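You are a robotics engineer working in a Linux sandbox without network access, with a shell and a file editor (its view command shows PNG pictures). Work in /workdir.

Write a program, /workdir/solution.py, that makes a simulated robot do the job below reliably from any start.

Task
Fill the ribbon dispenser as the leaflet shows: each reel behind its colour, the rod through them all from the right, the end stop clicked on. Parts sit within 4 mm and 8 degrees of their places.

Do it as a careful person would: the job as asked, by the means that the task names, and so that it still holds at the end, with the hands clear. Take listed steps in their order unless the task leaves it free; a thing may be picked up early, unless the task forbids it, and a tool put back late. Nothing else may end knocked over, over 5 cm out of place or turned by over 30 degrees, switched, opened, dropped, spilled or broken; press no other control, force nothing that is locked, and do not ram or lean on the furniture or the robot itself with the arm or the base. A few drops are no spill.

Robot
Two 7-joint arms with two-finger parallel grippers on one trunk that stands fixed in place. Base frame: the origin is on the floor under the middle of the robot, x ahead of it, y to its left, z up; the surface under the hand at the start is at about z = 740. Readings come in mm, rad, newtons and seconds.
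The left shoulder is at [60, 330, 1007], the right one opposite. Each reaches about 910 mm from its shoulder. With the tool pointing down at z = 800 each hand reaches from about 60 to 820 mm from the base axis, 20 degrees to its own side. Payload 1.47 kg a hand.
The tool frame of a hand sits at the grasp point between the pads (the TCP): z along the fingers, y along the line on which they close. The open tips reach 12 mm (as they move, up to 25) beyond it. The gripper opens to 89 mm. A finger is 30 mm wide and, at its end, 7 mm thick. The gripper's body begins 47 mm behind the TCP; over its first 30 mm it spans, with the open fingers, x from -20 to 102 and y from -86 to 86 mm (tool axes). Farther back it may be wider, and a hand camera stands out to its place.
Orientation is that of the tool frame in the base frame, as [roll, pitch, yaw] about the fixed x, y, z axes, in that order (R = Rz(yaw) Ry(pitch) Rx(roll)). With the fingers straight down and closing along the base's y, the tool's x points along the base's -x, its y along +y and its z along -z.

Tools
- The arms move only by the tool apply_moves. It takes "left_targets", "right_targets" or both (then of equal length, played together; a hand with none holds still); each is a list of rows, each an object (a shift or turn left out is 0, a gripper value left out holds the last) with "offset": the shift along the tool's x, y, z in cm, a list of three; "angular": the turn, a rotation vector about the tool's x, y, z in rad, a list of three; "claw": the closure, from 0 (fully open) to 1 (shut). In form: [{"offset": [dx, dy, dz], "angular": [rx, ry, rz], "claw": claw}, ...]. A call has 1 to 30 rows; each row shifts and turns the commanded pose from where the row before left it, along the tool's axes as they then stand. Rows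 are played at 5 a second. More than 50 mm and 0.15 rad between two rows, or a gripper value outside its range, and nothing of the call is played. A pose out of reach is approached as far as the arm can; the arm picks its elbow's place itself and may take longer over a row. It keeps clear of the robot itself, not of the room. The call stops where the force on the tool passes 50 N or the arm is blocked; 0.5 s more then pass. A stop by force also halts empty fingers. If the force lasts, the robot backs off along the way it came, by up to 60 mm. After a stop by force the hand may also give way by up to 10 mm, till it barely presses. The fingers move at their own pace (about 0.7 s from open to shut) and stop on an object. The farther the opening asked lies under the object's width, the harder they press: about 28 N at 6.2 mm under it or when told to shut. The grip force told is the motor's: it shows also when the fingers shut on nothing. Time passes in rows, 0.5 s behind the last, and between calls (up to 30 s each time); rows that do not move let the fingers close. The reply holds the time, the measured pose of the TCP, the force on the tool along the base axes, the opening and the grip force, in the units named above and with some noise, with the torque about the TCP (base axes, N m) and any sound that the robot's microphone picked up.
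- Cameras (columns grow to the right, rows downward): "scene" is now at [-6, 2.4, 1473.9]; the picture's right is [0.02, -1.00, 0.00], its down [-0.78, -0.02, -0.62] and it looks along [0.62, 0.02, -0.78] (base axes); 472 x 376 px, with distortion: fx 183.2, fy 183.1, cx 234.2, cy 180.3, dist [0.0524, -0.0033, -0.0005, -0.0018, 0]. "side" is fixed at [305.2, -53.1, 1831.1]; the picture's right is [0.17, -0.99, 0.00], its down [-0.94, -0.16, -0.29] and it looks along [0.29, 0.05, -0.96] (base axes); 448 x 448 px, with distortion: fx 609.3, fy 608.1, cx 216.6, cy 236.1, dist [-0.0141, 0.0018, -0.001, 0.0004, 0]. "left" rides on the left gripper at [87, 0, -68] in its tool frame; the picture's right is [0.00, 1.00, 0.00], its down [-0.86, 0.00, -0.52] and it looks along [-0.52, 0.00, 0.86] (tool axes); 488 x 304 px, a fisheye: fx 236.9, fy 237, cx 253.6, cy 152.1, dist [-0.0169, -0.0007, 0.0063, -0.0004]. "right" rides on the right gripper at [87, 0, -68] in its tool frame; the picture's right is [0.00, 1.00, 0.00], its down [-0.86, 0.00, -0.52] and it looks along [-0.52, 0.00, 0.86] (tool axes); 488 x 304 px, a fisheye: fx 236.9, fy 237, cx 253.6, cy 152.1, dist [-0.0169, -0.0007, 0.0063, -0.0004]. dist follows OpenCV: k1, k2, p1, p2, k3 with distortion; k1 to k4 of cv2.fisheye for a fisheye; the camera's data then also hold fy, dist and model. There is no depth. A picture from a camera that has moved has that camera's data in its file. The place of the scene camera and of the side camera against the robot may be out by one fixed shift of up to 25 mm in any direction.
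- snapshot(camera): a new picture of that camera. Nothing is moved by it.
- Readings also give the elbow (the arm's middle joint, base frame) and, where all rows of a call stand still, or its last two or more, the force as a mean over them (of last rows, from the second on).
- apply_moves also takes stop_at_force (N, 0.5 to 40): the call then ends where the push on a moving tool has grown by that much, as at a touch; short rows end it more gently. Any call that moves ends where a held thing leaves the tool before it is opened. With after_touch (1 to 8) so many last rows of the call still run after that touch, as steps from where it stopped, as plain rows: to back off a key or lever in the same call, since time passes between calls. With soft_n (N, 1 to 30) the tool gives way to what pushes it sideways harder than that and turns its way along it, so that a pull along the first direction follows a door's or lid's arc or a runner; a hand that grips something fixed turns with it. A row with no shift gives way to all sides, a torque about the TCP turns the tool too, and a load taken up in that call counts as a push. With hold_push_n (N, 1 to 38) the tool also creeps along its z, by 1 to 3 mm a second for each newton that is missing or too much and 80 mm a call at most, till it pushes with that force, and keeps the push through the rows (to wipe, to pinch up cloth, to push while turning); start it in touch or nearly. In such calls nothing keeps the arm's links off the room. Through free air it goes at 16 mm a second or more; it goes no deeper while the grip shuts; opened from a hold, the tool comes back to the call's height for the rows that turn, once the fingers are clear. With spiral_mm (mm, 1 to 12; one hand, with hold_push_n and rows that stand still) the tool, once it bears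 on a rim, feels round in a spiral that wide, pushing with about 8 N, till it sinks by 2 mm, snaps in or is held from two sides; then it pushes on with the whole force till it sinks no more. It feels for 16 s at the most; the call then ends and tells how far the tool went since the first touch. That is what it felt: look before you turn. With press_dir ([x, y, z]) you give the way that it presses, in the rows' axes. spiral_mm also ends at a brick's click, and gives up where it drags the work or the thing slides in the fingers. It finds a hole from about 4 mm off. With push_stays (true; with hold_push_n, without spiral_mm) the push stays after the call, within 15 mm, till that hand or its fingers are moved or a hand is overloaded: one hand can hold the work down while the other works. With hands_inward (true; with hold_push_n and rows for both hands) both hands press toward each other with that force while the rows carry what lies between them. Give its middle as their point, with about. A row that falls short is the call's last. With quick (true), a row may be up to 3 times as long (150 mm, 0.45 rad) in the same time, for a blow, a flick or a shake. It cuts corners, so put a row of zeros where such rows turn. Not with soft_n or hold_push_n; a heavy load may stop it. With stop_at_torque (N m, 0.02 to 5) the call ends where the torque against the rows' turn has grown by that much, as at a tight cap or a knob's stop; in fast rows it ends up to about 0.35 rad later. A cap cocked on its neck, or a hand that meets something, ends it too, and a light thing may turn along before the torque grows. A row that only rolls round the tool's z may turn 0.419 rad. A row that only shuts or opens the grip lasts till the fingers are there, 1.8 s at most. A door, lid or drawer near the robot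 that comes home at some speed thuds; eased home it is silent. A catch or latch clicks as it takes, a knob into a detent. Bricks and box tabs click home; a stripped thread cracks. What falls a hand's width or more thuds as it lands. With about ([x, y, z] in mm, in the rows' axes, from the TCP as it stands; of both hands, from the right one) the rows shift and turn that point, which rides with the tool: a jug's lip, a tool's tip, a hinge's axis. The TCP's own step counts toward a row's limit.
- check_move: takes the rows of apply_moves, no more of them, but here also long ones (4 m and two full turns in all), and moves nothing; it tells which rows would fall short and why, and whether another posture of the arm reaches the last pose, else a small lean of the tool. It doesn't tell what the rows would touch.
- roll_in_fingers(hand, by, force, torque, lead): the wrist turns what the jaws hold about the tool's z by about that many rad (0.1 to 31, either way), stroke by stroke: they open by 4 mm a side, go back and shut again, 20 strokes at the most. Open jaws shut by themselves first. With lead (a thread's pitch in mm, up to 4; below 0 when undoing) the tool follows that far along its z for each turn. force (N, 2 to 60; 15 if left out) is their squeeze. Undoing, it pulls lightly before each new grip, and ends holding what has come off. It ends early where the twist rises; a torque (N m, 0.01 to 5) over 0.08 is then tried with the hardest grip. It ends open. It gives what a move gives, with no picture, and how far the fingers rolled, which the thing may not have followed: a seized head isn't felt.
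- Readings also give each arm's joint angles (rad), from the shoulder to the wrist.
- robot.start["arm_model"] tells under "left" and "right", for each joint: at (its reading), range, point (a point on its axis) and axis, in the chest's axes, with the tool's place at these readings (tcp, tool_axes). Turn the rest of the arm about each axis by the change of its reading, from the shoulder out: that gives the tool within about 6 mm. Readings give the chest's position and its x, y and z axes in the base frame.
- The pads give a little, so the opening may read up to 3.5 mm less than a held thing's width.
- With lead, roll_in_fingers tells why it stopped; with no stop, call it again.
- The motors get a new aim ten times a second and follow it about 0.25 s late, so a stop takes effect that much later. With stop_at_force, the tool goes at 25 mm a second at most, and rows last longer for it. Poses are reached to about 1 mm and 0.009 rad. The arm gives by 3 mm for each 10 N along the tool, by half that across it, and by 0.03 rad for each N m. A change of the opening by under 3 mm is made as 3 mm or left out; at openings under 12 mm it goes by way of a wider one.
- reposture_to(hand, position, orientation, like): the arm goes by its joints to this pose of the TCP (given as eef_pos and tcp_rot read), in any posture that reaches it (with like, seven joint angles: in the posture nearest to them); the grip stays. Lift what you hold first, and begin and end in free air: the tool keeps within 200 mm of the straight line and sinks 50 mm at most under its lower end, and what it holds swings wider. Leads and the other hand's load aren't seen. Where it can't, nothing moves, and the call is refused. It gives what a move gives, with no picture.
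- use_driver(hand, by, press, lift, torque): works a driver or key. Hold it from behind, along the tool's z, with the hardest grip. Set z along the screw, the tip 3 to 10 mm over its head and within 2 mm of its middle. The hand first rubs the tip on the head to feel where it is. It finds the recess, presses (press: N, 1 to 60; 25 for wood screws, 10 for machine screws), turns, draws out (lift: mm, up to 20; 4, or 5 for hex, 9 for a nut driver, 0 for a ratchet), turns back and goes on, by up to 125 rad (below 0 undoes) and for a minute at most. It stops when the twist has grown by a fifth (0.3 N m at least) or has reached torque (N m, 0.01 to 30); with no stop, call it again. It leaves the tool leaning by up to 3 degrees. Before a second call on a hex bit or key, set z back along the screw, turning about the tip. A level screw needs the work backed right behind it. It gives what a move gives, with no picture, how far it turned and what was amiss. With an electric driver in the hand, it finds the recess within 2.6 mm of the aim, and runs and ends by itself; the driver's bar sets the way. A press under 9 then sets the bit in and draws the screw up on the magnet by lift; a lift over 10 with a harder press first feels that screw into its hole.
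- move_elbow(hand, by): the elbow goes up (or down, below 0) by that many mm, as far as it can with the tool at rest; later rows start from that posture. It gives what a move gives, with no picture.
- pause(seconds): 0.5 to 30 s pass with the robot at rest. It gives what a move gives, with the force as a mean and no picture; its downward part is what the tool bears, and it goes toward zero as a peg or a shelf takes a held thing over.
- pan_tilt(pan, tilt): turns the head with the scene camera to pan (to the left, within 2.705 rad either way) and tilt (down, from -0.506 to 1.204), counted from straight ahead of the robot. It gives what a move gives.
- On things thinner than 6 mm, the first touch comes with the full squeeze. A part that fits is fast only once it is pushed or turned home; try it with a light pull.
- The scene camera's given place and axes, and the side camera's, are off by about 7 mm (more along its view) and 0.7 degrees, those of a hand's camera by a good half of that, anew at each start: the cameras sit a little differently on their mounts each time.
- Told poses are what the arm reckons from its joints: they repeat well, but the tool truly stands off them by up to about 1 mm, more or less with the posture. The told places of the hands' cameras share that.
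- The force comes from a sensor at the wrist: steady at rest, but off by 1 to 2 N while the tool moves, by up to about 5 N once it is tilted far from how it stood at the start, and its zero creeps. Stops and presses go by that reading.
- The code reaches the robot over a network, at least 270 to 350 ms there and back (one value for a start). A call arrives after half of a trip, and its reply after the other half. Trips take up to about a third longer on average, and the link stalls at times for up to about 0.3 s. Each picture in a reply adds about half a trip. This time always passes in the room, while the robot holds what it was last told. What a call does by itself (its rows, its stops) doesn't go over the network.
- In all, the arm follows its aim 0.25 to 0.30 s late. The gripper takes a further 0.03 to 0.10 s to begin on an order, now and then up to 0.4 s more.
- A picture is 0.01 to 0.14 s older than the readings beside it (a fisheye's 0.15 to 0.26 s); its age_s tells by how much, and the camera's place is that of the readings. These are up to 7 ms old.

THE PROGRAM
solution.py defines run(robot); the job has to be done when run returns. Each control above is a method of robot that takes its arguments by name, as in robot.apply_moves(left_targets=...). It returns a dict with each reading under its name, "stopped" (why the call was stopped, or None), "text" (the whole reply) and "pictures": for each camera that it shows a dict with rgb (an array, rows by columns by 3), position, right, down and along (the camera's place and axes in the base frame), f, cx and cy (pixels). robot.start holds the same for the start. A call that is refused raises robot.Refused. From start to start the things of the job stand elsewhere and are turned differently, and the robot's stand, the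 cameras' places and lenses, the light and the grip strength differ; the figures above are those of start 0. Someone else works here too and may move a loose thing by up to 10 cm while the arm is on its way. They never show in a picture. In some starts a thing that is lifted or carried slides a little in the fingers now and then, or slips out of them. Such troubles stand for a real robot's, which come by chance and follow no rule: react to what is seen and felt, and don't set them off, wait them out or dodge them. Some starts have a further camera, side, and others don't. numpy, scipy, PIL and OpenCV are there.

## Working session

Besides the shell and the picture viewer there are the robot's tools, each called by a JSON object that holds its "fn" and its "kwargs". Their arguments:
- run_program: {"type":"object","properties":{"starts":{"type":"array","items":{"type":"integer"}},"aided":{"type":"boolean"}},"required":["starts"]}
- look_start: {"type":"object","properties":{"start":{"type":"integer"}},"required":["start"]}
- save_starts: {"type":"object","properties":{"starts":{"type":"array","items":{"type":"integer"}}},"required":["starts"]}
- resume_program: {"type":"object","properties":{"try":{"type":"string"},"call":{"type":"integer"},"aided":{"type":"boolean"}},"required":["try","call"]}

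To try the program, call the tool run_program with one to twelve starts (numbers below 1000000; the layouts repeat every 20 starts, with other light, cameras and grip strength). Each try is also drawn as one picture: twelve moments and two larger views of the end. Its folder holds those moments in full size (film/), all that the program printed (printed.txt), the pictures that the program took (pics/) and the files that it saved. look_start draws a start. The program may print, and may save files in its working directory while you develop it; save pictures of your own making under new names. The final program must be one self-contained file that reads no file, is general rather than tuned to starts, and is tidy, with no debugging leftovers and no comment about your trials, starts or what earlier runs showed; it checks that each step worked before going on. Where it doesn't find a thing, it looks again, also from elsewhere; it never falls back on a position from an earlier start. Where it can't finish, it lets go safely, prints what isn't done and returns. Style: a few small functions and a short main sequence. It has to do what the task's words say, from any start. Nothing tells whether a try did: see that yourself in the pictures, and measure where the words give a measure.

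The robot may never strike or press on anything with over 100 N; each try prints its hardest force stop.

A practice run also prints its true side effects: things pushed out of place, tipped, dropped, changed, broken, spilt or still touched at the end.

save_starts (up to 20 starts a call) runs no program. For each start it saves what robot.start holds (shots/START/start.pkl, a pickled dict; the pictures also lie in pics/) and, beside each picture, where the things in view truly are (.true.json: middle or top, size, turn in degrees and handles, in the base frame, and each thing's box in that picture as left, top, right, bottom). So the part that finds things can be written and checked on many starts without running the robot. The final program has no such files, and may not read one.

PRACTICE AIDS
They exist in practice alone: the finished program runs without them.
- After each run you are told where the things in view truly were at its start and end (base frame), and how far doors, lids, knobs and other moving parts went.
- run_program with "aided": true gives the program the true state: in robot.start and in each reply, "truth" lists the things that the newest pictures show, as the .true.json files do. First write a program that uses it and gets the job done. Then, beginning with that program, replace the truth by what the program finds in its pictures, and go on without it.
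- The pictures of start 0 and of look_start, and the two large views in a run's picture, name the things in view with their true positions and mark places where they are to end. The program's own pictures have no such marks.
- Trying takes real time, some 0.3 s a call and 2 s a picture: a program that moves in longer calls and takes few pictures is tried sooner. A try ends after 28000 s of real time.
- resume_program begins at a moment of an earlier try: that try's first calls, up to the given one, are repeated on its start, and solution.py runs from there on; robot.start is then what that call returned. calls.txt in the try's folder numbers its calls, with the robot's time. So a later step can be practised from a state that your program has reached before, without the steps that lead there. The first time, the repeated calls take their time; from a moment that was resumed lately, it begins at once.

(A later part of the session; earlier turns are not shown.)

View /workdir/v/side0.png

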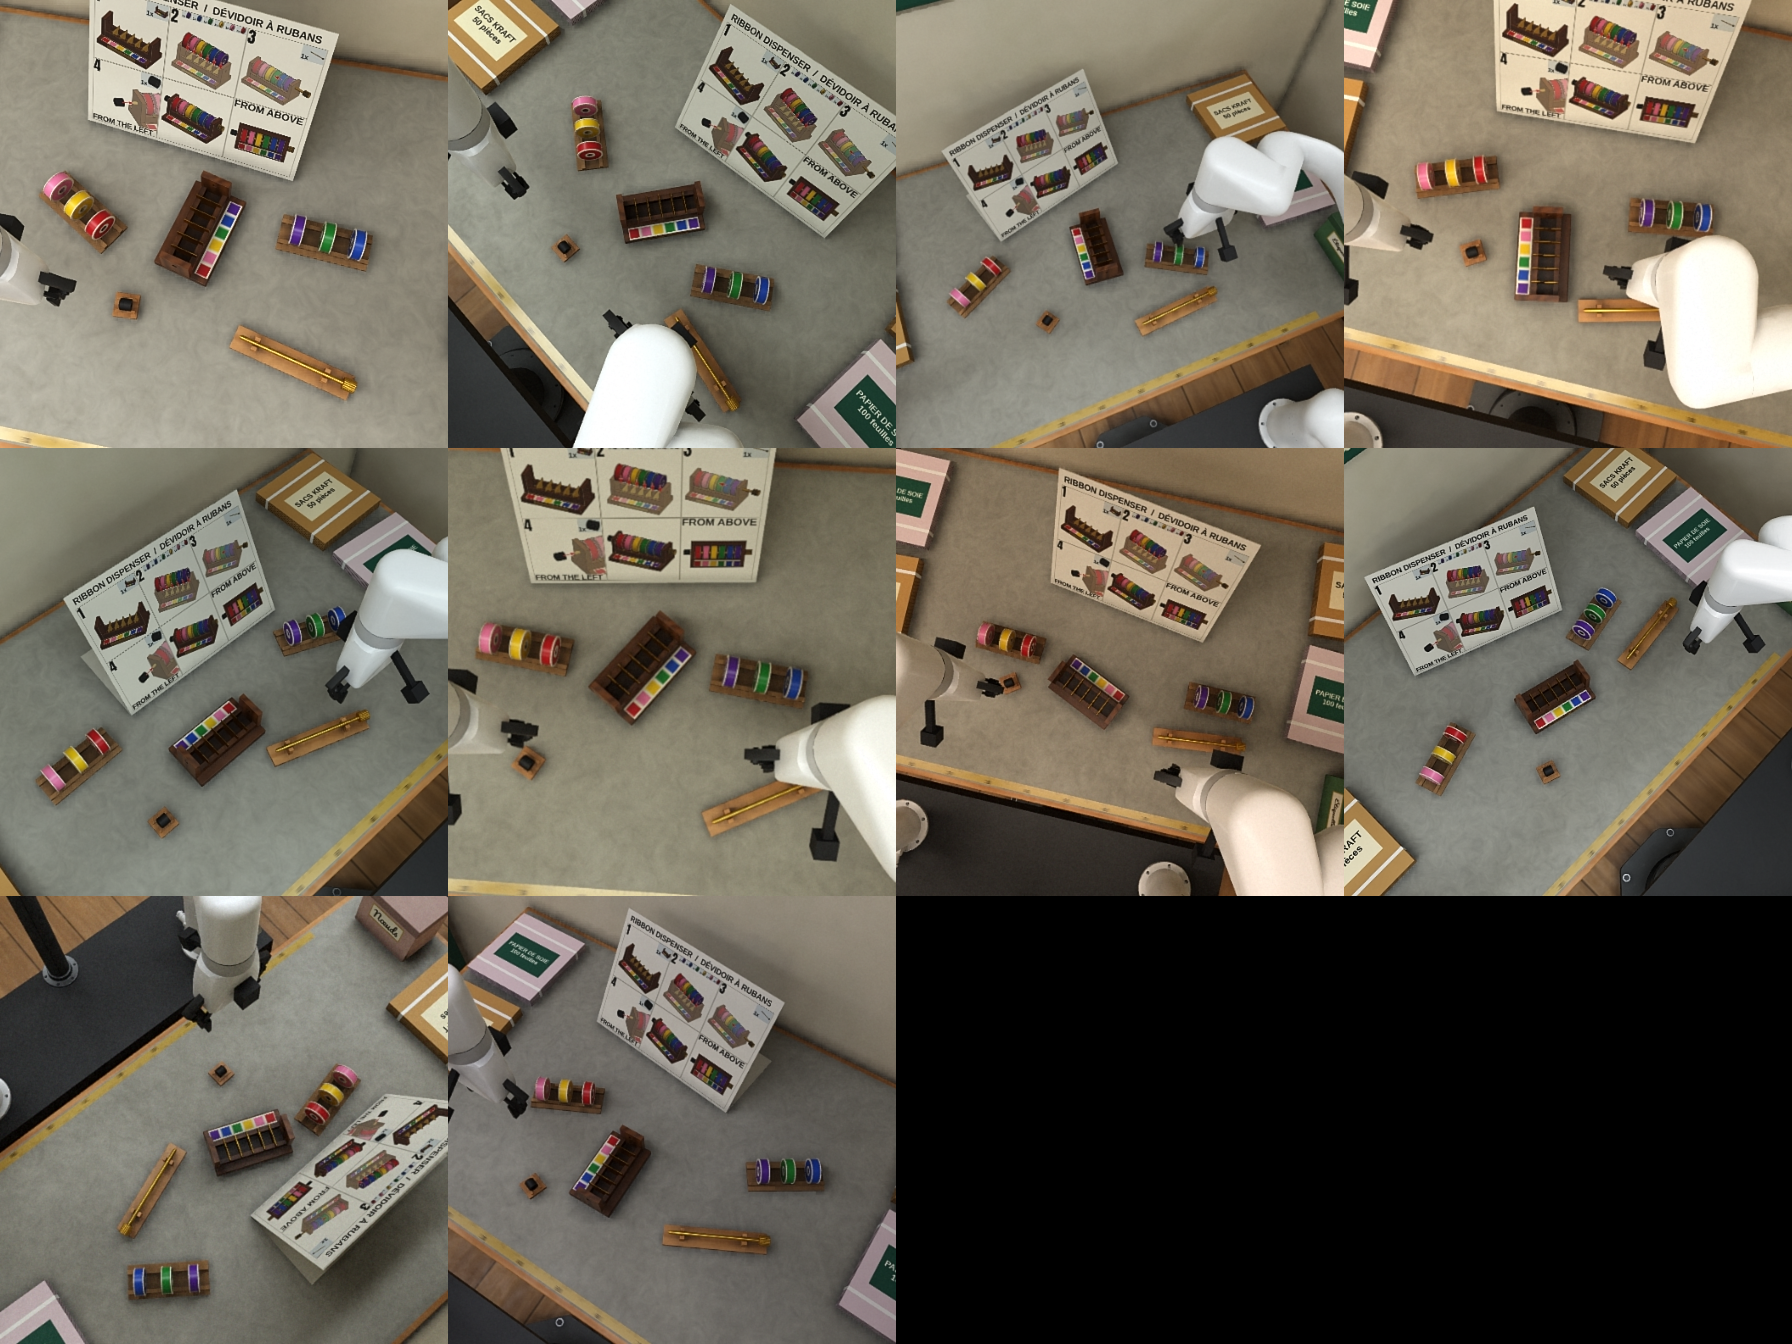

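View /workdir/v/side1.png

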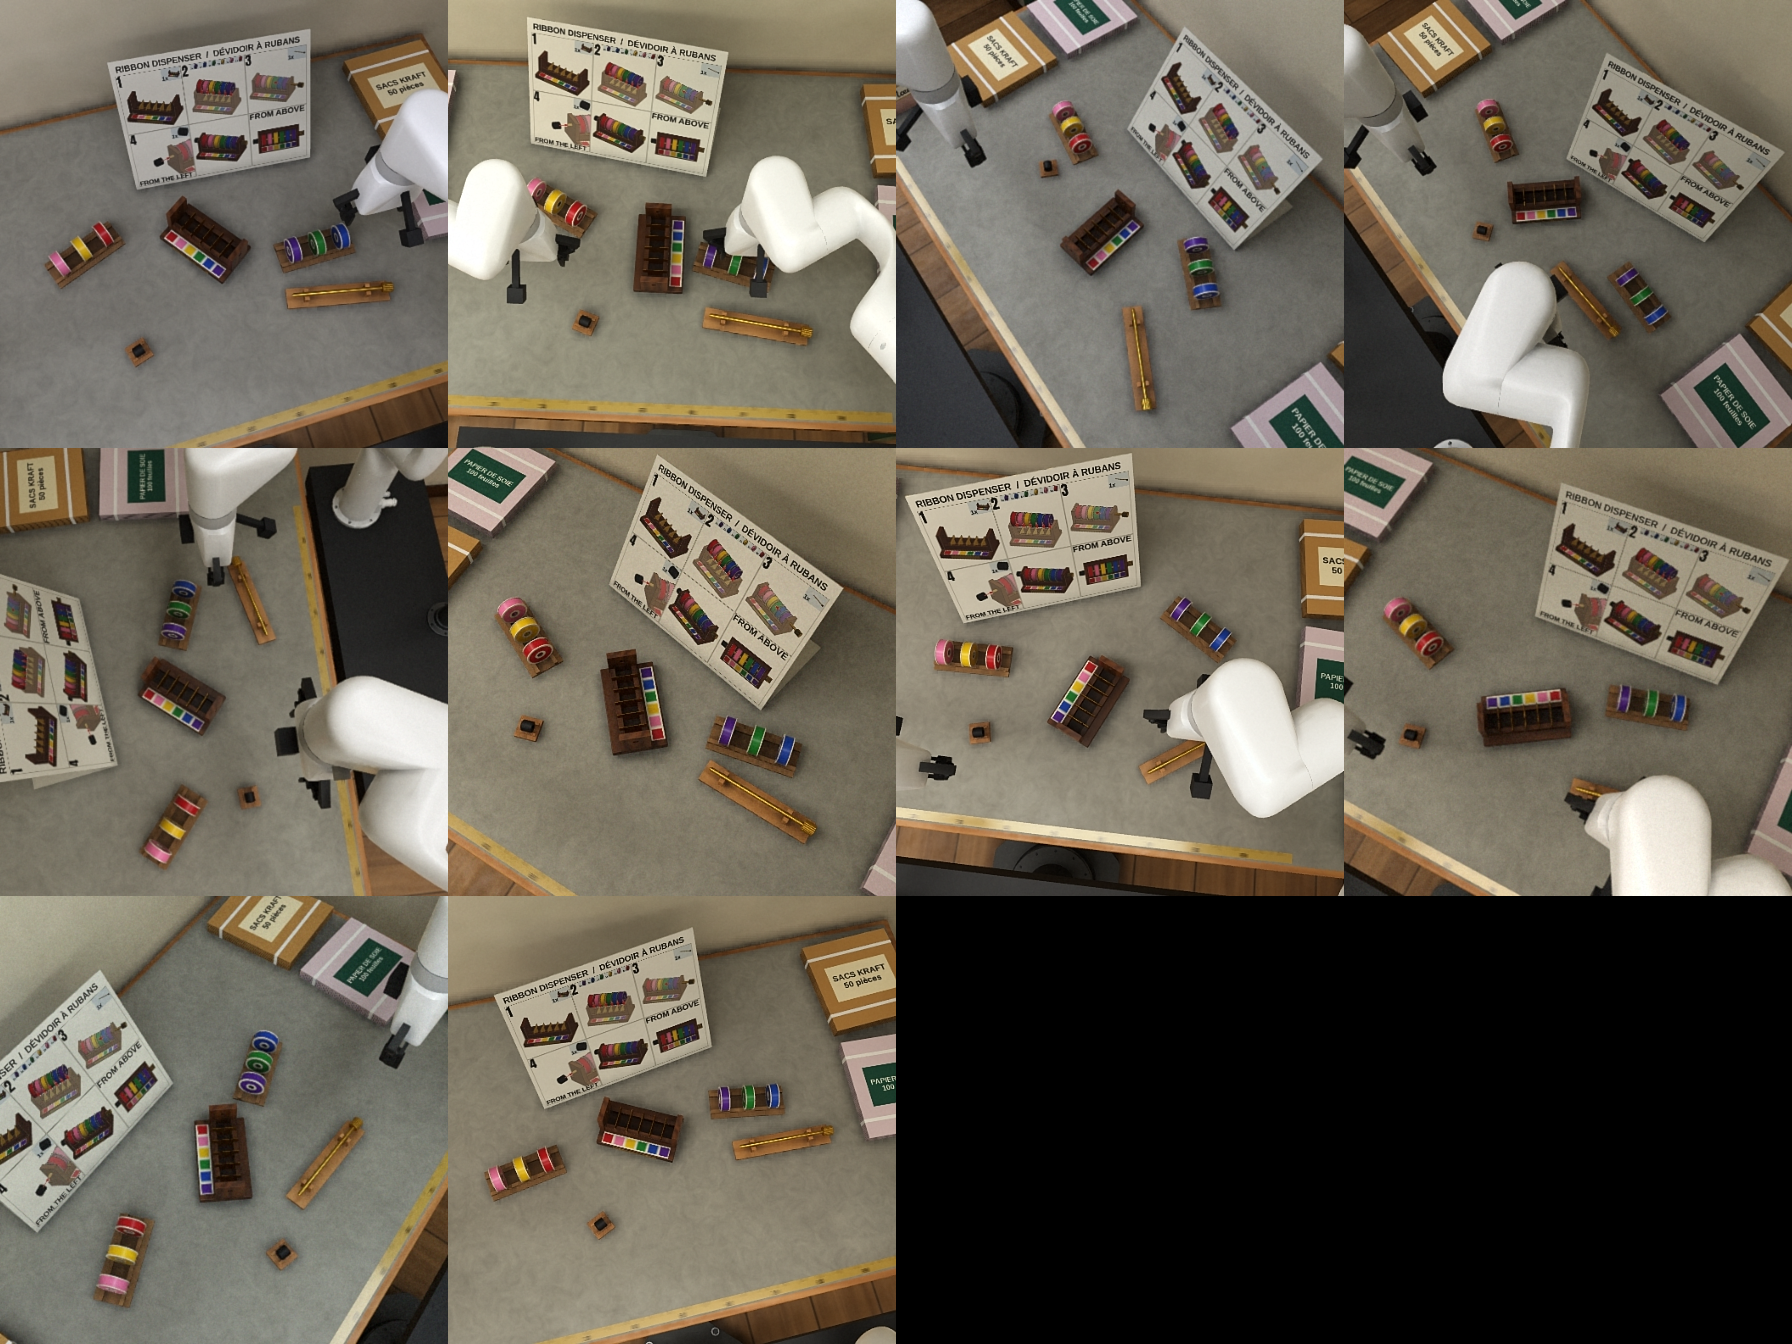

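```bash
mkdir -p /workdir/dev && cd /workdir/dev && cat > base0.py <<'EOF'
import numpy as np, pickle, time
from scipy.spatial.transform import Rotation as Rot

def down(yaw=0.0, pitch=0.0, roll=0.0):
    """tool down; yaw 0: camera on the robot's side looking to +x; pitch>0 leans the fingers forward"""
    R0 = np.diag([-1.0, 1.0, -1.0])
    return Rot.from_euler('z', yaw, degrees=True).as_matrix() @ Rot.from_euler('y', -pitch, degrees=True).as_matrix() @ Rot.from_euler('x', roll, degrees=True).as_matrix() @ R0

CAM = np.array([87.0, 0, -68]); ALONG = np.array([-0.5188, 0, 0.8549])
def view_pose(target, dist, yaw, pitch=0.0):
    R = down(yaw, pitch)
    return np.asarray(target, float) - R @ (ALONG * dist + CAM), R

class Bot:
    def __init__(s, robot):
        s.r = robot; s.last = robot.start; s.log = []
    def pose(s, h):
        return np.array(s.last[h + '_eef_pos'], float), Rot.from_euler('xyz', s.last[h + '_tcp_rot']).as_matrix()
    def rows(s, h, pts, step=45.0, ang=0.14, claw=None):
        p, R = s.pose(h); out = []
        for q, Q in pts:
            q = np.asarray(q, float)
            rv = Rot.from_matrix(R.T @ Q).as_rotvec()
            n = max(1, int(np.ceil(max(np.linalg.norm(q - p) / step, np.linalg.norm(rv) / ang))))
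            d = (q - p) / n
            for i in range(n):
                row = {'offset': (R.T @ d / 10).tolist(), 'angular': (rv / n).tolist()}
                if claw is not None: row['claw'] = claw
                out.append(row); R = R @ Rot.from_rotvec(rv / n).as_matrix()
            p = q
        return out
    def go(s, h, pts, step=45.0, ang=0.14, claw=None, **kw):
        rows = s.rows(h, pts, step, ang, claw)
        for i in range(0, len(rows), 30):
            s.last = s.r.apply_moves(**{h + '_targets': rows[i:i + 30]}, **kw)
            if s.last['stopped']: print('STOP', s.last['stopped']); break
        p, R = s.pose(h)
        print(h, 'go', np.round(pts[-1][0], 1), 'err', np.round(p - pts[-1][0], 2), 'rot', round(np.linalg.norm(Rot.from_matrix(R.T @ pts[-1][1]).as_rotvec()), 4), 't', s.last['clock'], list(s.last.get('pictures', {})))
        return s.last
    def claw(s, h, c, **kw):
        s.last = s.r.apply_moves(**{h + '_targets': [{'claw': c}]}, **kw)
        print(h, 'claw', c, s.last[h + '_width'], s.last[h + '_grasp_force'])
    def snap(s, cam, tag=''):
        r = s.r.snapshot(camera=cam)
        s.log.append(dict(tag=tag, cam=cam, pic=r['pictures'][cam], read={k: v for k, v in r.items() if k not in ('pictures',)}, last={k: v for k, v in s.last.items() if k != 'pictures'}))
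        return r
    def save(s):
        pickle.dump(s.log, open('log.pkl', 'wb'))
def thing(rep, name):
    return [t for t in rep['truth'] if t['name'].startswith(name)]
EOF
cat > e1.py <<'EOF'
def run(robot):
    b = Bot(robot)
    print(type(robot.start['truth']), robot.start['truth'])
    T = robot.start['truth']
    if isinstance(T, dict): T = T['things']
    g = lambda n: [t for t in T if t['name'].startswith(n)][0]
    D = g('ribbon disp'); c = np.array(D['centre']); y = D['yaw'] + 90
    try:
        r = b.go('right', [(np.array([400, -450, 1050.]), down())])
        print(r['text']); print(r.keys())
        for yaw, pitch, dist in [(0, -31, 200), (0, 0, 200), (0, 25, 200), (-45, 10, 200), (-90, -31, 200), (-90, 0, 200), (-90, 30, 220)]:
            p, R = view_pose(c + [0, 0, 10], dist + 30, y + yaw, pitch)
            p0, R0 = b.pose('left')
            b.go('left', [((p + p0) / 2 + [0, 0, 60], R), (p, R)])
            r = b.snap('left', f'disp {yaw} {pitch}')
        print(r['text']); print(r.keys())
        for name, yo in [('end stop', 0), ('yellow', 0)]:
            t = g(name); c2 = np.array(t['centre'])
            for yaw, pitch, dist in [(0, -31, 170), (0, 0, 170), (-90, 0, 170), (-90, 30, 170), (60, 10, 170)]:
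                p, R = view_pose(c2, dist + (30 if name == 'yellow' else 0), yaw, pitch)
                p0, R0 = b.pose('left')
                b.go('left', [(p0 + [0, 0, 60], R0), (p + [0, 0, 60], R), (p, R)])
                b.snap('left', f'{name} {yaw} {pitch}')
        b.go('left', [(np.array([400, 450, 1050.]), down())])
        for yaw, pitch, dist in [(90, -31, 200), (90, 0, 200), (90, 30, 220), (45, 10, 200)]:
            p, R = view_pose(c + [0, 0, 10], dist + 30, y + yaw, pitch)
            p0, R0 = b.pose('right')
            b.go('right', [((p + p0) / 2 + [0, 0, 60], R), (p, R)])
            b.snap('right', f'disp {yaw} {pitch}')
        t = g('dispenser rod'); c2 = np.array(t['centre'])
        for yaw, pitch, dist in [(0, -31, 200), (0, 0, 180), (0, 25, 180), (90, 0, 200)]:
            p, R = view_pose(c2, dist, yaw, pitch)
            p0, R0 = b.pose('right')
            b.go('right', [(p0 + [0, 0, 60], R0), (p + [0, 0, 60], R), (p, R)])
            b.snap('right', f'rod {yaw} {pitch}')
        b.go('right', [(np.array([400, -300, 1050.]), down())])
        for cl in [0.2, 0.4, 0.6, 0.8, 1.0, 0.0]:
            b.claw('right', cl); b.snap('right', f'claw {cl}')
    finally:
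        b.save()
EOF
cat base0.py e1.py > ../solution.py
```

```text
(no output)
```

{"fn": "run_program", "kwargs": {"starts": [7], "aided": true}}

```text
start 7: the program ran to its end; ended at 94 s after 65 calls; force stops 0; side effects: none; picture: runs/002_start7/film.png
truly, at the start (base frame, mm): ribbon dispenser middle [633.0, -4.0, 780.0], turned -103.0 degrees; pink satin reel middle [696.0, 341.0, 775.0], turned 108.0 degrees; yellow satin reel middle [713.0, 289.0, 775.0], turned 109.0 degrees; red satin reel middle [731.0, 237.0, 775.0], turned 109.0 degrees; purple satin reel middle [708.0, -182.0, 775.0], turned 102.0 degrees; green satin reel middle [719.0, -236.0, 775.0], turned 102.0 degrees; blue satin reel middle [731.0, -290.0, 775.0], turned 102.0 degrees; dispenser rod middle [589.0, -310.0, 768.0], turned 7.0 degrees; end stop middle [513.0, 138.0, 759.0], turned 161.0 degrees; notions box middle [430.0, 672.0, 800.0], turned 0.0 degrees; rod rest middle [587.0, -304.0, 755.0], turned -83.0 degrees; reel holder middle [719.0, -236.0, 746.0], turned -78.0 degrees; paper bag pack middle [695.0, 610.0, 755.0], turned -88.0 degrees
truly, at the end (base frame, mm): ribbon dispenser middle [633.0, -4.0, 780.0], turned -103.0 degrees; pink satin reel middle [696.0, 341.0, 775.0], turned 108.0 degrees; yellow satin reel middle [713.0, 289.0, 775.0], turned 109.0 degrees; red satin reel middle [731.0, 237.0, 775.0], turned 109.0 degrees; purple satin reel middle [708.0, -182.0, 775.0], turned 102.0 degrees; green satin reel middle [719.0, -236.0, 775.0], turned 102.0 degrees; blue satin reel middle [731.0, -290.0, 775.0], turned 102.0 degrees; dispenser rod middle [589.0, -310.0, 768.0], turned 7.0 degrees; end stop middle [513.0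, 138.0, 759.0], turned 161.0 degrees; notions box middle [430.0, 672.0, 800.0], turned 0.0 degrees; rod rest middle [587.0, -304.0, 755.0], turned -83.0 degrees; reel holder middle [719.0, -236.0, 746.0], turned -78.0 degrees; paper bag pack middle [695.0, 610.0, 755.0], turned -88.0 degrees
', 'left_elbow', 'right_eef_pos', 'right_tcp_rot', 'right_force', 'right_torque', 'right_width', 'right_grasp_force', 'right_joint angles', 'right_elbow', "right joints allow a turn about the tool's z of", 'chest position', 'chest axes', 'head pan, tilt', 'truth', 'pictures'])
left go [670.6 -12.7 916.9] err [-90.75 177.07  68.3 ] rot 0.0026 t 5.3 []
left go [601.5   3.3 918.6] err [-0.5   0.53  0.77] rot 0.0016 t 8.8 []
left go [551.5  14.8 892.9] err [ 0.51 -0.12 -0.41] rot 0.0025 t 12.1 []
left go [604.3  41.9 911.1] err [-0.09  0.26 -0.56] rot 0.004 t 15.2 []
left go [624.3 -41.6 916.9] err [-10.83  40.95  53.8 ] rot 0.0066 t 18.3 []
left go [640.3  27.5 918.6] err [0.13 0.1  0.67] rot 0.0037 t 20.9 []
left go [657.7 103.  894.9] err [-0.41 -0.03 -0.35] rot 0.0064 t 23.6 []
taken
dict_keys(['stopped', 'text', 'taken', 'truth', 'pictures'])
left go [551.8 138.  825.9] err [0.3 0.4 0.1] rot 0.0032 t 28.8 []
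left go [511.8 138.  836.3] err [-0.5   0.1  -0.33] rot 0.0046 t 31.9 []
left go [513.  139.2 836.3] err [ 0.5   0.3  -0.03] rot 0.0016 t 36.4 []
left go [513.  177.7 825.4] err [ 0.4  -0.4   0.23] rot 0.0022 t 39.2 []
left go [505.7 125.4 835. ] err [ 0.6  14.45 56.75] rot 0.7057 t 44.8 []
left go [751.7 289.  871.9] err [-79.87 -49.2   65.2 ] rot 0.281 t 48.4 []
left go [696.2 289.  878. ] err [-26.14 -48.    68.62] rot 0.3015 t 50.7 []
left go [713.  305.8 878. ] err [-44.3  -64.16  78.12] rot 1.7026 t 52.2 []
left go [713.  355.  855.8] err [ -46.4 -113.6  109.9] rot 1.818 t 53.7 []
left go [695.8 259.2 873.5] err [-30.51 -16.52 101.39] rot 1.0316 t 55.2 []
left go [ 400.  450. 1050.] err [-0.7 -1.2  0.7] rot 0.0056 t 58.1 []
right go [641.7  33.6 916.9] err [-146.17 -290.45  128.3 ] rot 0.2917 t 60.8 []
right go [625.7 -35.5 918.6] err [-130.33 -221.7   127.07] rot 0.5218 t 62.3 []
right go [ 608.3 -111.   894.9] err [-112.79 -146.17  150.85] rot 1.0035 t 63.8 []
right go [587.1 -32.7 911.1] err [0.44 0.21 0.54] rot 0.0036 t 67.1 []
right go [ 627.7 -310.   864.9] err [-0.87  0.1  -0.8 ] rot 0.0031 t 71.9 []
right go [ 582.6 -310.   853.9] err [ 0.18  0.   -0.48] rot 0.0021 t 75.1 []
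right go [ 546.9 -310.   843.1] err [-0.12 -0.1  -0.34] rot 0.0025 t 78.1 []
right go [ 589.  -326.8  871. ] err [-21.6    8.46  45.42] rot 0.8383 t 81.2 []
right go [ 400. -300. 1050.] err [0.8 0.7 0.8] rot 0.0087 t 83.7 []
right claw 0.2 70.8 0.1
right claw 0.4 52.8 0.1
right claw 0.6 36.0 0.1
right claw 0.8 18.0 0.0
right claw 1.0 0.0 22.3
right claw 0.0 88.8 0.1
```

```bash
cd /workdir; ls runs/002_start7 runs/002_start7/pics | head -40; head -c 5000 runs/002_start7/printed.txt | tail -c 2600; cut -c1-260 runs/002_start7/calls.txt | head -40
```

```text
runs/002_start7:
calls.txt
film
film.png
log.pkl
pics
printed.txt
solution.py

runs/002_start7/pics:
000_left.json
000_left.png
000_right.json
000_right.png
000_scene.json
000_scene.png
000_side.json
000_side.png
004_left.json
004_left.png
006_left.json
006_left.png
009_left.json
009_left.png
011_left.json
011_left.png
014_left.json
014_left.png
016_left.json
016_left.png
019_left.json
019_left.png
022_left.json
022_left.png
024_left.json
024_left.png
027_left.json
027_left.png
029_left.json
029_left.png
width: 88.8
right_grasp_force: 0.0
right_joint angles: [1.251, -1.119, -0.92, 2.115, -0.829, 1.81, -2.665]
right_elbow: [21.0, -579.8, 1164.1]
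right joints allow a turn about the tool's z of: [6.283, -0.873]
chest position: [-0.2, 0.1, 1007.0]
chest axes: [[1.0, -0.0001, 0.0], [0.0001, 1.0, -0.0002], [0.0, 0.0002, 1.0]]
head pan, tilt: [0.059, 0.705]
dict_keys(['stopped', 'text', 'clock', 'left_eef_pos', 'left_tcp_rot', 'left_force', 'left_torque', 'left_width', 'left_grasp_force', 'left_joint angles', 'left_elbow', 'right_eef_pos', 'right_tcp_rot', 'right_force', 'right_torque', 'right_width', 'right_grasp_force', 'right_joint angles', 'right_elbow', "right joints allow a turn about the tool's z of", 'chest position', 'chest axes', 'head pan, tilt', 'truth', 'pictures'])
left go [670.6 -12.7 916.9] err [-90.75 177.07  68.3 ] rot 0.0026 t 5.3 []
left go [601.5   3.3 918.6] err [-0.5   0.53  0.77] rot 0.0016 t 8.8 []
left go [551.5  14.8 892.9] err [ 0.51 -0.12 -0.41] rot 0.0025 t 12.1 []
left go [604.3  41.9 911.1] err [-0.09  0.26 -0.56] rot 0.004 t 15.2 []
left go [624.3 -41.6 916.9] err [-10.83  40.95  53.8 ] rot 0.0066 t 18.3 []
left go [640.3  27.5 918.6] err [0.13 0.1  0.67] rot 0.0037 t 20.9 []
left go [657.7 103.  894.9] err [-0.41 -0.03 -0.35] rot 0.0064 t 23.6 []
taken
dict_keys(['stopped', 'text', 'taken', 'truth', 'pictures'])
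left go [551.8 138.  825.9] err [0.3 0.4 0.1] rot 0.0032 t 28.8 []
left go [511.8 138.  836.3] err [-0.5   0.1  -0.33] rot 0.0046 t 31.9 []
left go [513.  139.2 836.3] err [ 0.5   0.3  -0.03] rot 0.0016 t 36.4 []
left go [513.  177.7 825.4] err [ 0.4  -0.4   0.23] rot 0.0022 t 39.2 []
left go [505.7 125.4 835. ] err [ 0.6  14.45 56.75] rot 0.7057 t 44.8 []
left go [751.7 289.  871.9] err [-79.87 -49.2   65.2 ] rot 0.281 t 48.4 []
left go [696.2 289.  878. ] err [-26.14 -48.    68.62] rot 0.3015 t 50.7 []
left go [713.  305.8 878. ] err [-44.3  -64.16  78.12] rot 1.7026 t 52.2 []
left go [713.  355.  855.8] err [ -46.4 -113.6  109.9] rot 1.818 t 53.7 []
left go [695.8 259.2 873.5] err [-30.51 -16.52 101.39] rot 1.0316 t 55.2 []
left go [ 400.  450. 1050.] err [-0.7 -1.2  0.7] rot 0.0056 t 58.1 []
right go [641.7  33.6 916.9] err [-146.17 -290.45  128.3 ] rot 0.2917 t 60.8 []
right go [625.7 -35.5 918.6] err [-130.33 -221.7   127.07] rot 0.5218 t 62.3 []
right go [ 608.3 -111.   894.9] err [-112.79 -146.17  150.85] rot 1.0035 t 63.8 []
right go [587.1 -32.7 911.1] err [0.44 0.21 0.54] rot 0.0036 t 67.1 []
right go [ 627.7 -310.   864.9] err [-0.87  0.1  -0.8 ] rot 0.0031 t 71.9 []
right go [ 582.6 -310.   853.9] err [ 0.11 1.7 s apply_moves
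2 5.3 s apply_moves
3 5.6 s snapshot
4 8.8 s apply_moves
5 9.2 s snapshot
6 12.1 s apply_moves
7 12.4 s snapshot
8 15.2 s apply_moves
9 15.5 s snapshot
10 18.3 s apply_moves
11 18.6 s snapshot
12 20.9 s apply_moves
13 21.2 s snapshot
14 23.6 s apply_moves
15 23.9 s snapshot
16 28.8 s apply_moves
17 29.1 s snapshot
18 31.9 s apply_moves
19 32.2 s snapshot
20 36.4 s apply_moves
21 36.7 s snapshot
22 39.2 s apply_moves
23 39.6 s snapshot
24 44.8 s apply_moves
25 45.1 s snapshot
26 48.4 s apply_moves
27 48.7 s snapshot
28 50.7 s apply_moves
29 51.0 s snapshot
30 52.2 s apply_moves
31 52.5 s snapshot
32 53.7 s apply_moves
33 54.0 s snapshot
34 55.2 s apply_moves
35 55.5 s snapshot
36 58.1 s apply_moves
37 60.8 s apply_moves
38 61.1 s snapshot
39 62.3 s apply_moves
40 62.6 s snapshot
```

```bash
cd /workdir; python3 -c "
import pickle,numpy as np
from PIL import Image, ImageDraw
L=pickle.load(open('runs/002_start7/log.pkl','rb'))
for i in (0,4,12,14): print(L[i]['tag'],'\n',L[i]['last']['text'][:900],'\n')
print(L[1]['last']['text'])
def sheet(idx,name,cols=2,sc=2):
    rows=(len(idx)+cols-1)//cols
    W=Image.new('RGB',(488*sc*cols,304*sc*rows))
    for k,i in enumerate(idx):
        im=Image.fromarray(L[i]['pic']['rgb']).resize((488*sc,304*sc),Image.LANCZOS)
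        ImageDraw.Draw(im).text((5,5),f'{i} '+L[i]['tag'],fill=(255,0,0))
        W.paste(im,((k%cols)*488*sc,(k//cols)*304*sc))
    W.save(name)
sheet([1,2,3,5,6,20],'v/a.png')
sheet([7,8,9,10,22,23],'v/b.png')
print([(i,l['tag']) for i,l in enumerate(L)])
"
```

```text
disp 0 -31 
 clock: 5.3
left_eef_pos: [579.8, 164.4, 985.2]
left_tcp_rot: [3.142, -0.539, 2.916]
left_force: [-0.1, -0.1, 0.0]
left_torque: [0.02, -0.01, 0.0]
left_width: 88.8
left_grasp_force: 0.0
left_joint angles: [0.424, 1.073, -0.681, 0.393, 0.564, 2.29, 3.079]
left_elbow: [326.0, 246.0, 1111.1]
left hand out of reach, approached as far as the arm can: row 12 (row 12: joint 7 at its end (1 is at the shoulder); short by 9.0 mm and 0.0 rad)
right_eef_pos: [399.9, -449.8, 1050.1]
right_tcp_rot: [-3.138, 0.0, 3.138]
right_force: [-0.1, 0.0, 0.2]
right_torque: [-0.01, -0.02, 0.0]
right_width: 88.8
right_grasp_force: 0.1
right_joint angles: [1.251, -1.115, -0.92, 2.115, -0.829, 1.812, -2.663]
right_elbow: [21.0, -579.8, 1164.1]
left joints allow a turn about the tool's z of: [6.283, 0.0]
chest position: [-0.2, -0.1, 1007.0]
chest axes: [[1.0, -0.0001, 0.0], [0.0001, 1.0, 0.0], [0.0, 0.0, 1.0]]
head pa 

disp -90 -31 
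 clock: 18.3
left_eef_pos: [613.5, -0.6, 970.7]
left_tcp_rot: [-3.14, -0.539, 1.337]
left_force: [0.3, 0.8, 0.1]
left_torque: [-0.1, 0.03, 0.01]
left_width: 88.8
left_grasp_force: 0.1
left_joint angles: [0.883, 1.176, -0.902, 0.379, 0.291, 1.878, 1.801]
left_elbow: [271.1, 136.9, 1090.0]
left hand out of reach, approached as far as the arm can: row 9 (row 9: the arm is stretched; short by 33.0 mm and 0.0 rad)
right_eef_pos: [400.1, -449.5, 1049.7]
right_tcp_rot: [-3.138, 0.001, 3.138]
right_force: [-0.2, 0.0, 0.3]
right_torque: [0.0, -0.03, -0.01]
right_width: 88.8
right_grasp_force: 0.1
right_joint angles: [1.251, -1.115, -0.92, 2.117, -0.829, 1.81, -2.663]
right_elbow: [21.0, -579.9, 1164.9]
left joints allow a turn about the tool's z of: [5.061, -1.222]
chest position: [-0.2, -0.1, 1007.0]
chest axes: [[1.0, 0.0, 0.0], [0.0, 1.0, 0.0], [0.0, 0.0, 1.0]]
head pan, tilt: [0.059, 0.705] 

yellow 0 -31 
 clock: 48.4
left_eef_pos: [671.8, 239.8, 937.1]
left_tcp_rot: [3.14, -0.285, -3.025]
left_force: [-0.1, 0.1, 0.2]
left_torque: [0.0, -0.03, 0.01]
left_width: 88.8
left_grasp_force: 0.0
left_joint angles: [0.463, 1.319, -1.766, 0.621, 1.555, 2.171, 3.067]
left_elbow: [334.8, 250.9, 1089.9]
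left hand out of reach, approached as far as the arm can: row 7 (row 7: joint 7 at its end (1 is at the shoulder); short by 11.0 mm and 0.035 rad)
right_eef_pos: [400.1, -449.9, 1049.8]
right_tcp_rot: [-3.138, 0.0, 3.138]
right_force: [0.0, 0.0, 0.2]
right_torque: [0.01, -0.01, -0.01]
right_width: 88.8
right_grasp_force: 0.1
right_joint angles: [1.25, -1.114, -0.92, 2.115, -0.829, 1.81, -2.665]
right_elbow: [21.0, -579.1, 1164.9]
left joints allow a turn about the tool's z of: [6.109, 0.0]
chest position: [-0.2, -0.1, 1007.0]
chest axes: [[1.0, 0.0, 0.0], [0.0, 1.0, 0.0], [0.0, 0.0, 1.0]]
head pan, tilt 

yellow -90 0 
 clock: 52.2
left_eef_pos: [668.7, 241.6, 956.1]
left_tcp_rot: [-3.135, -0.279, -3.028]
left_force: [-0.2, -0.2, 0.1]
left_torque: [0.04, -0.03, 0.0]
left_width: 88.8
left_grasp_force: 0.1
left_joint angles: [0.45, 1.285, -1.758, 0.6, 1.543, 2.189, 3.068]
left_elbow: [333.1, 255.3, 1098.8]
left hand out of reach, approached as far as the arm can: row 1 (row 1: joint 7 at its end (1 is at the shoulder); short by 21.0 mm and 0.0 rad)
right_eef_pos: [400.1, -449.8, 1049.7]
right_tcp_rot: [-3.138, 0.0, 3.138]
right_force: [-0.1, 0.2, 0.2]
right_torque: [-0.03, -0.02, 0.0]
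right_width: 88.8
right_grasp_force: 0.2
right_joint angles: [1.25, -1.114, -0.92, 2.115, -0.829, 1.81, -2.665]
right_elbow: [21.0, -579.1, 1164.9]
left joints allow a turn about the tool's z of: [6.109, 0.0]
chest position: [-0.2, -0.1, 1007.0]
chest axes: [[1.0, 0.0, 0.0], [0.0, 1.0, 0.0], [0.0, 0.0, 1.0]]
head pan, tilt:  

clock: 8.8
left_eef_pos: [601.0, 3.8, 919.4]
left_tcp_rot: [3.14, 0.0, 2.915]
left_force: [0.0, 0.0, 0.2]
left_torque: [0.01, 0.0, 0.0]
left_width: 88.8
left_grasp_force: 0.0
left_joint angles: [1.204, 0.89, -1.093, 1.302, 0.777, 1.393, 3.063]
left_elbow: [191.0, 120.0, 1173.2]
right_eef_pos: [400.3, -449.3, 1049.8]
right_tcp_rot: [-3.138, 0.0, 3.138]
right_force: [0.1, 0.0, 0.2]
right_torque: [0.0, 0.02, -0.01]
right_width: 88.8
right_grasp_force: 0.1
right_joint angles: [1.253, -1.115, -0.92, 2.115, -0.829, 1.81, -2.663]
right_elbow: [22.0, -580.1, 1165.1]
left joints allow a turn about the tool's z of: [6.283, 0.0]
chest position: [-0.2, -0.1, 1007.0]
chest axes: [[1.0, 0.0, 0.0], [0.0, 1.0, 0.0], [0.0, 0.0, 1.0]]
head pan, tilt: [0.059, 0.705]
[(0, 'disp 0 -31'), (1, 'disp 0 0'), (2, 'disp 0 25'), (3, 'disp -45 10'), (4, 'disp -90 -31'), (5, 'disp -90 0'), (6, 'disp -90 30'), (7, 'end stop 0 -31'), (8, 'end stop 0 0'), (9, 'end stop -90 0'), (10, 'end stop -90 30'), (11, 'end stop 60 10'), (12, 'yellow 0 -31'), (13, 'yellow 0 0'), (14, 'yellow -90 0'), (15, 'yellow -90 30'), (16, 'yellow 60 10'), (17, 'disp 90 -31'), (18, 'disp 90 0'), (19, 'disp 90 30'), (20, 'disp 45 10'), (21, 'rod 0 -31'), (22, 'rod 0 0'), (23, 'rod 0 25'), (24, 'rod 90 0'), (25, 'claw 0.2'), (26, 'claw 0.4'), (27, 'claw 0.6'), (28, 'claw 0.8'), (29, 'claw 1.0'), (30, 'claw 0.0')]
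```

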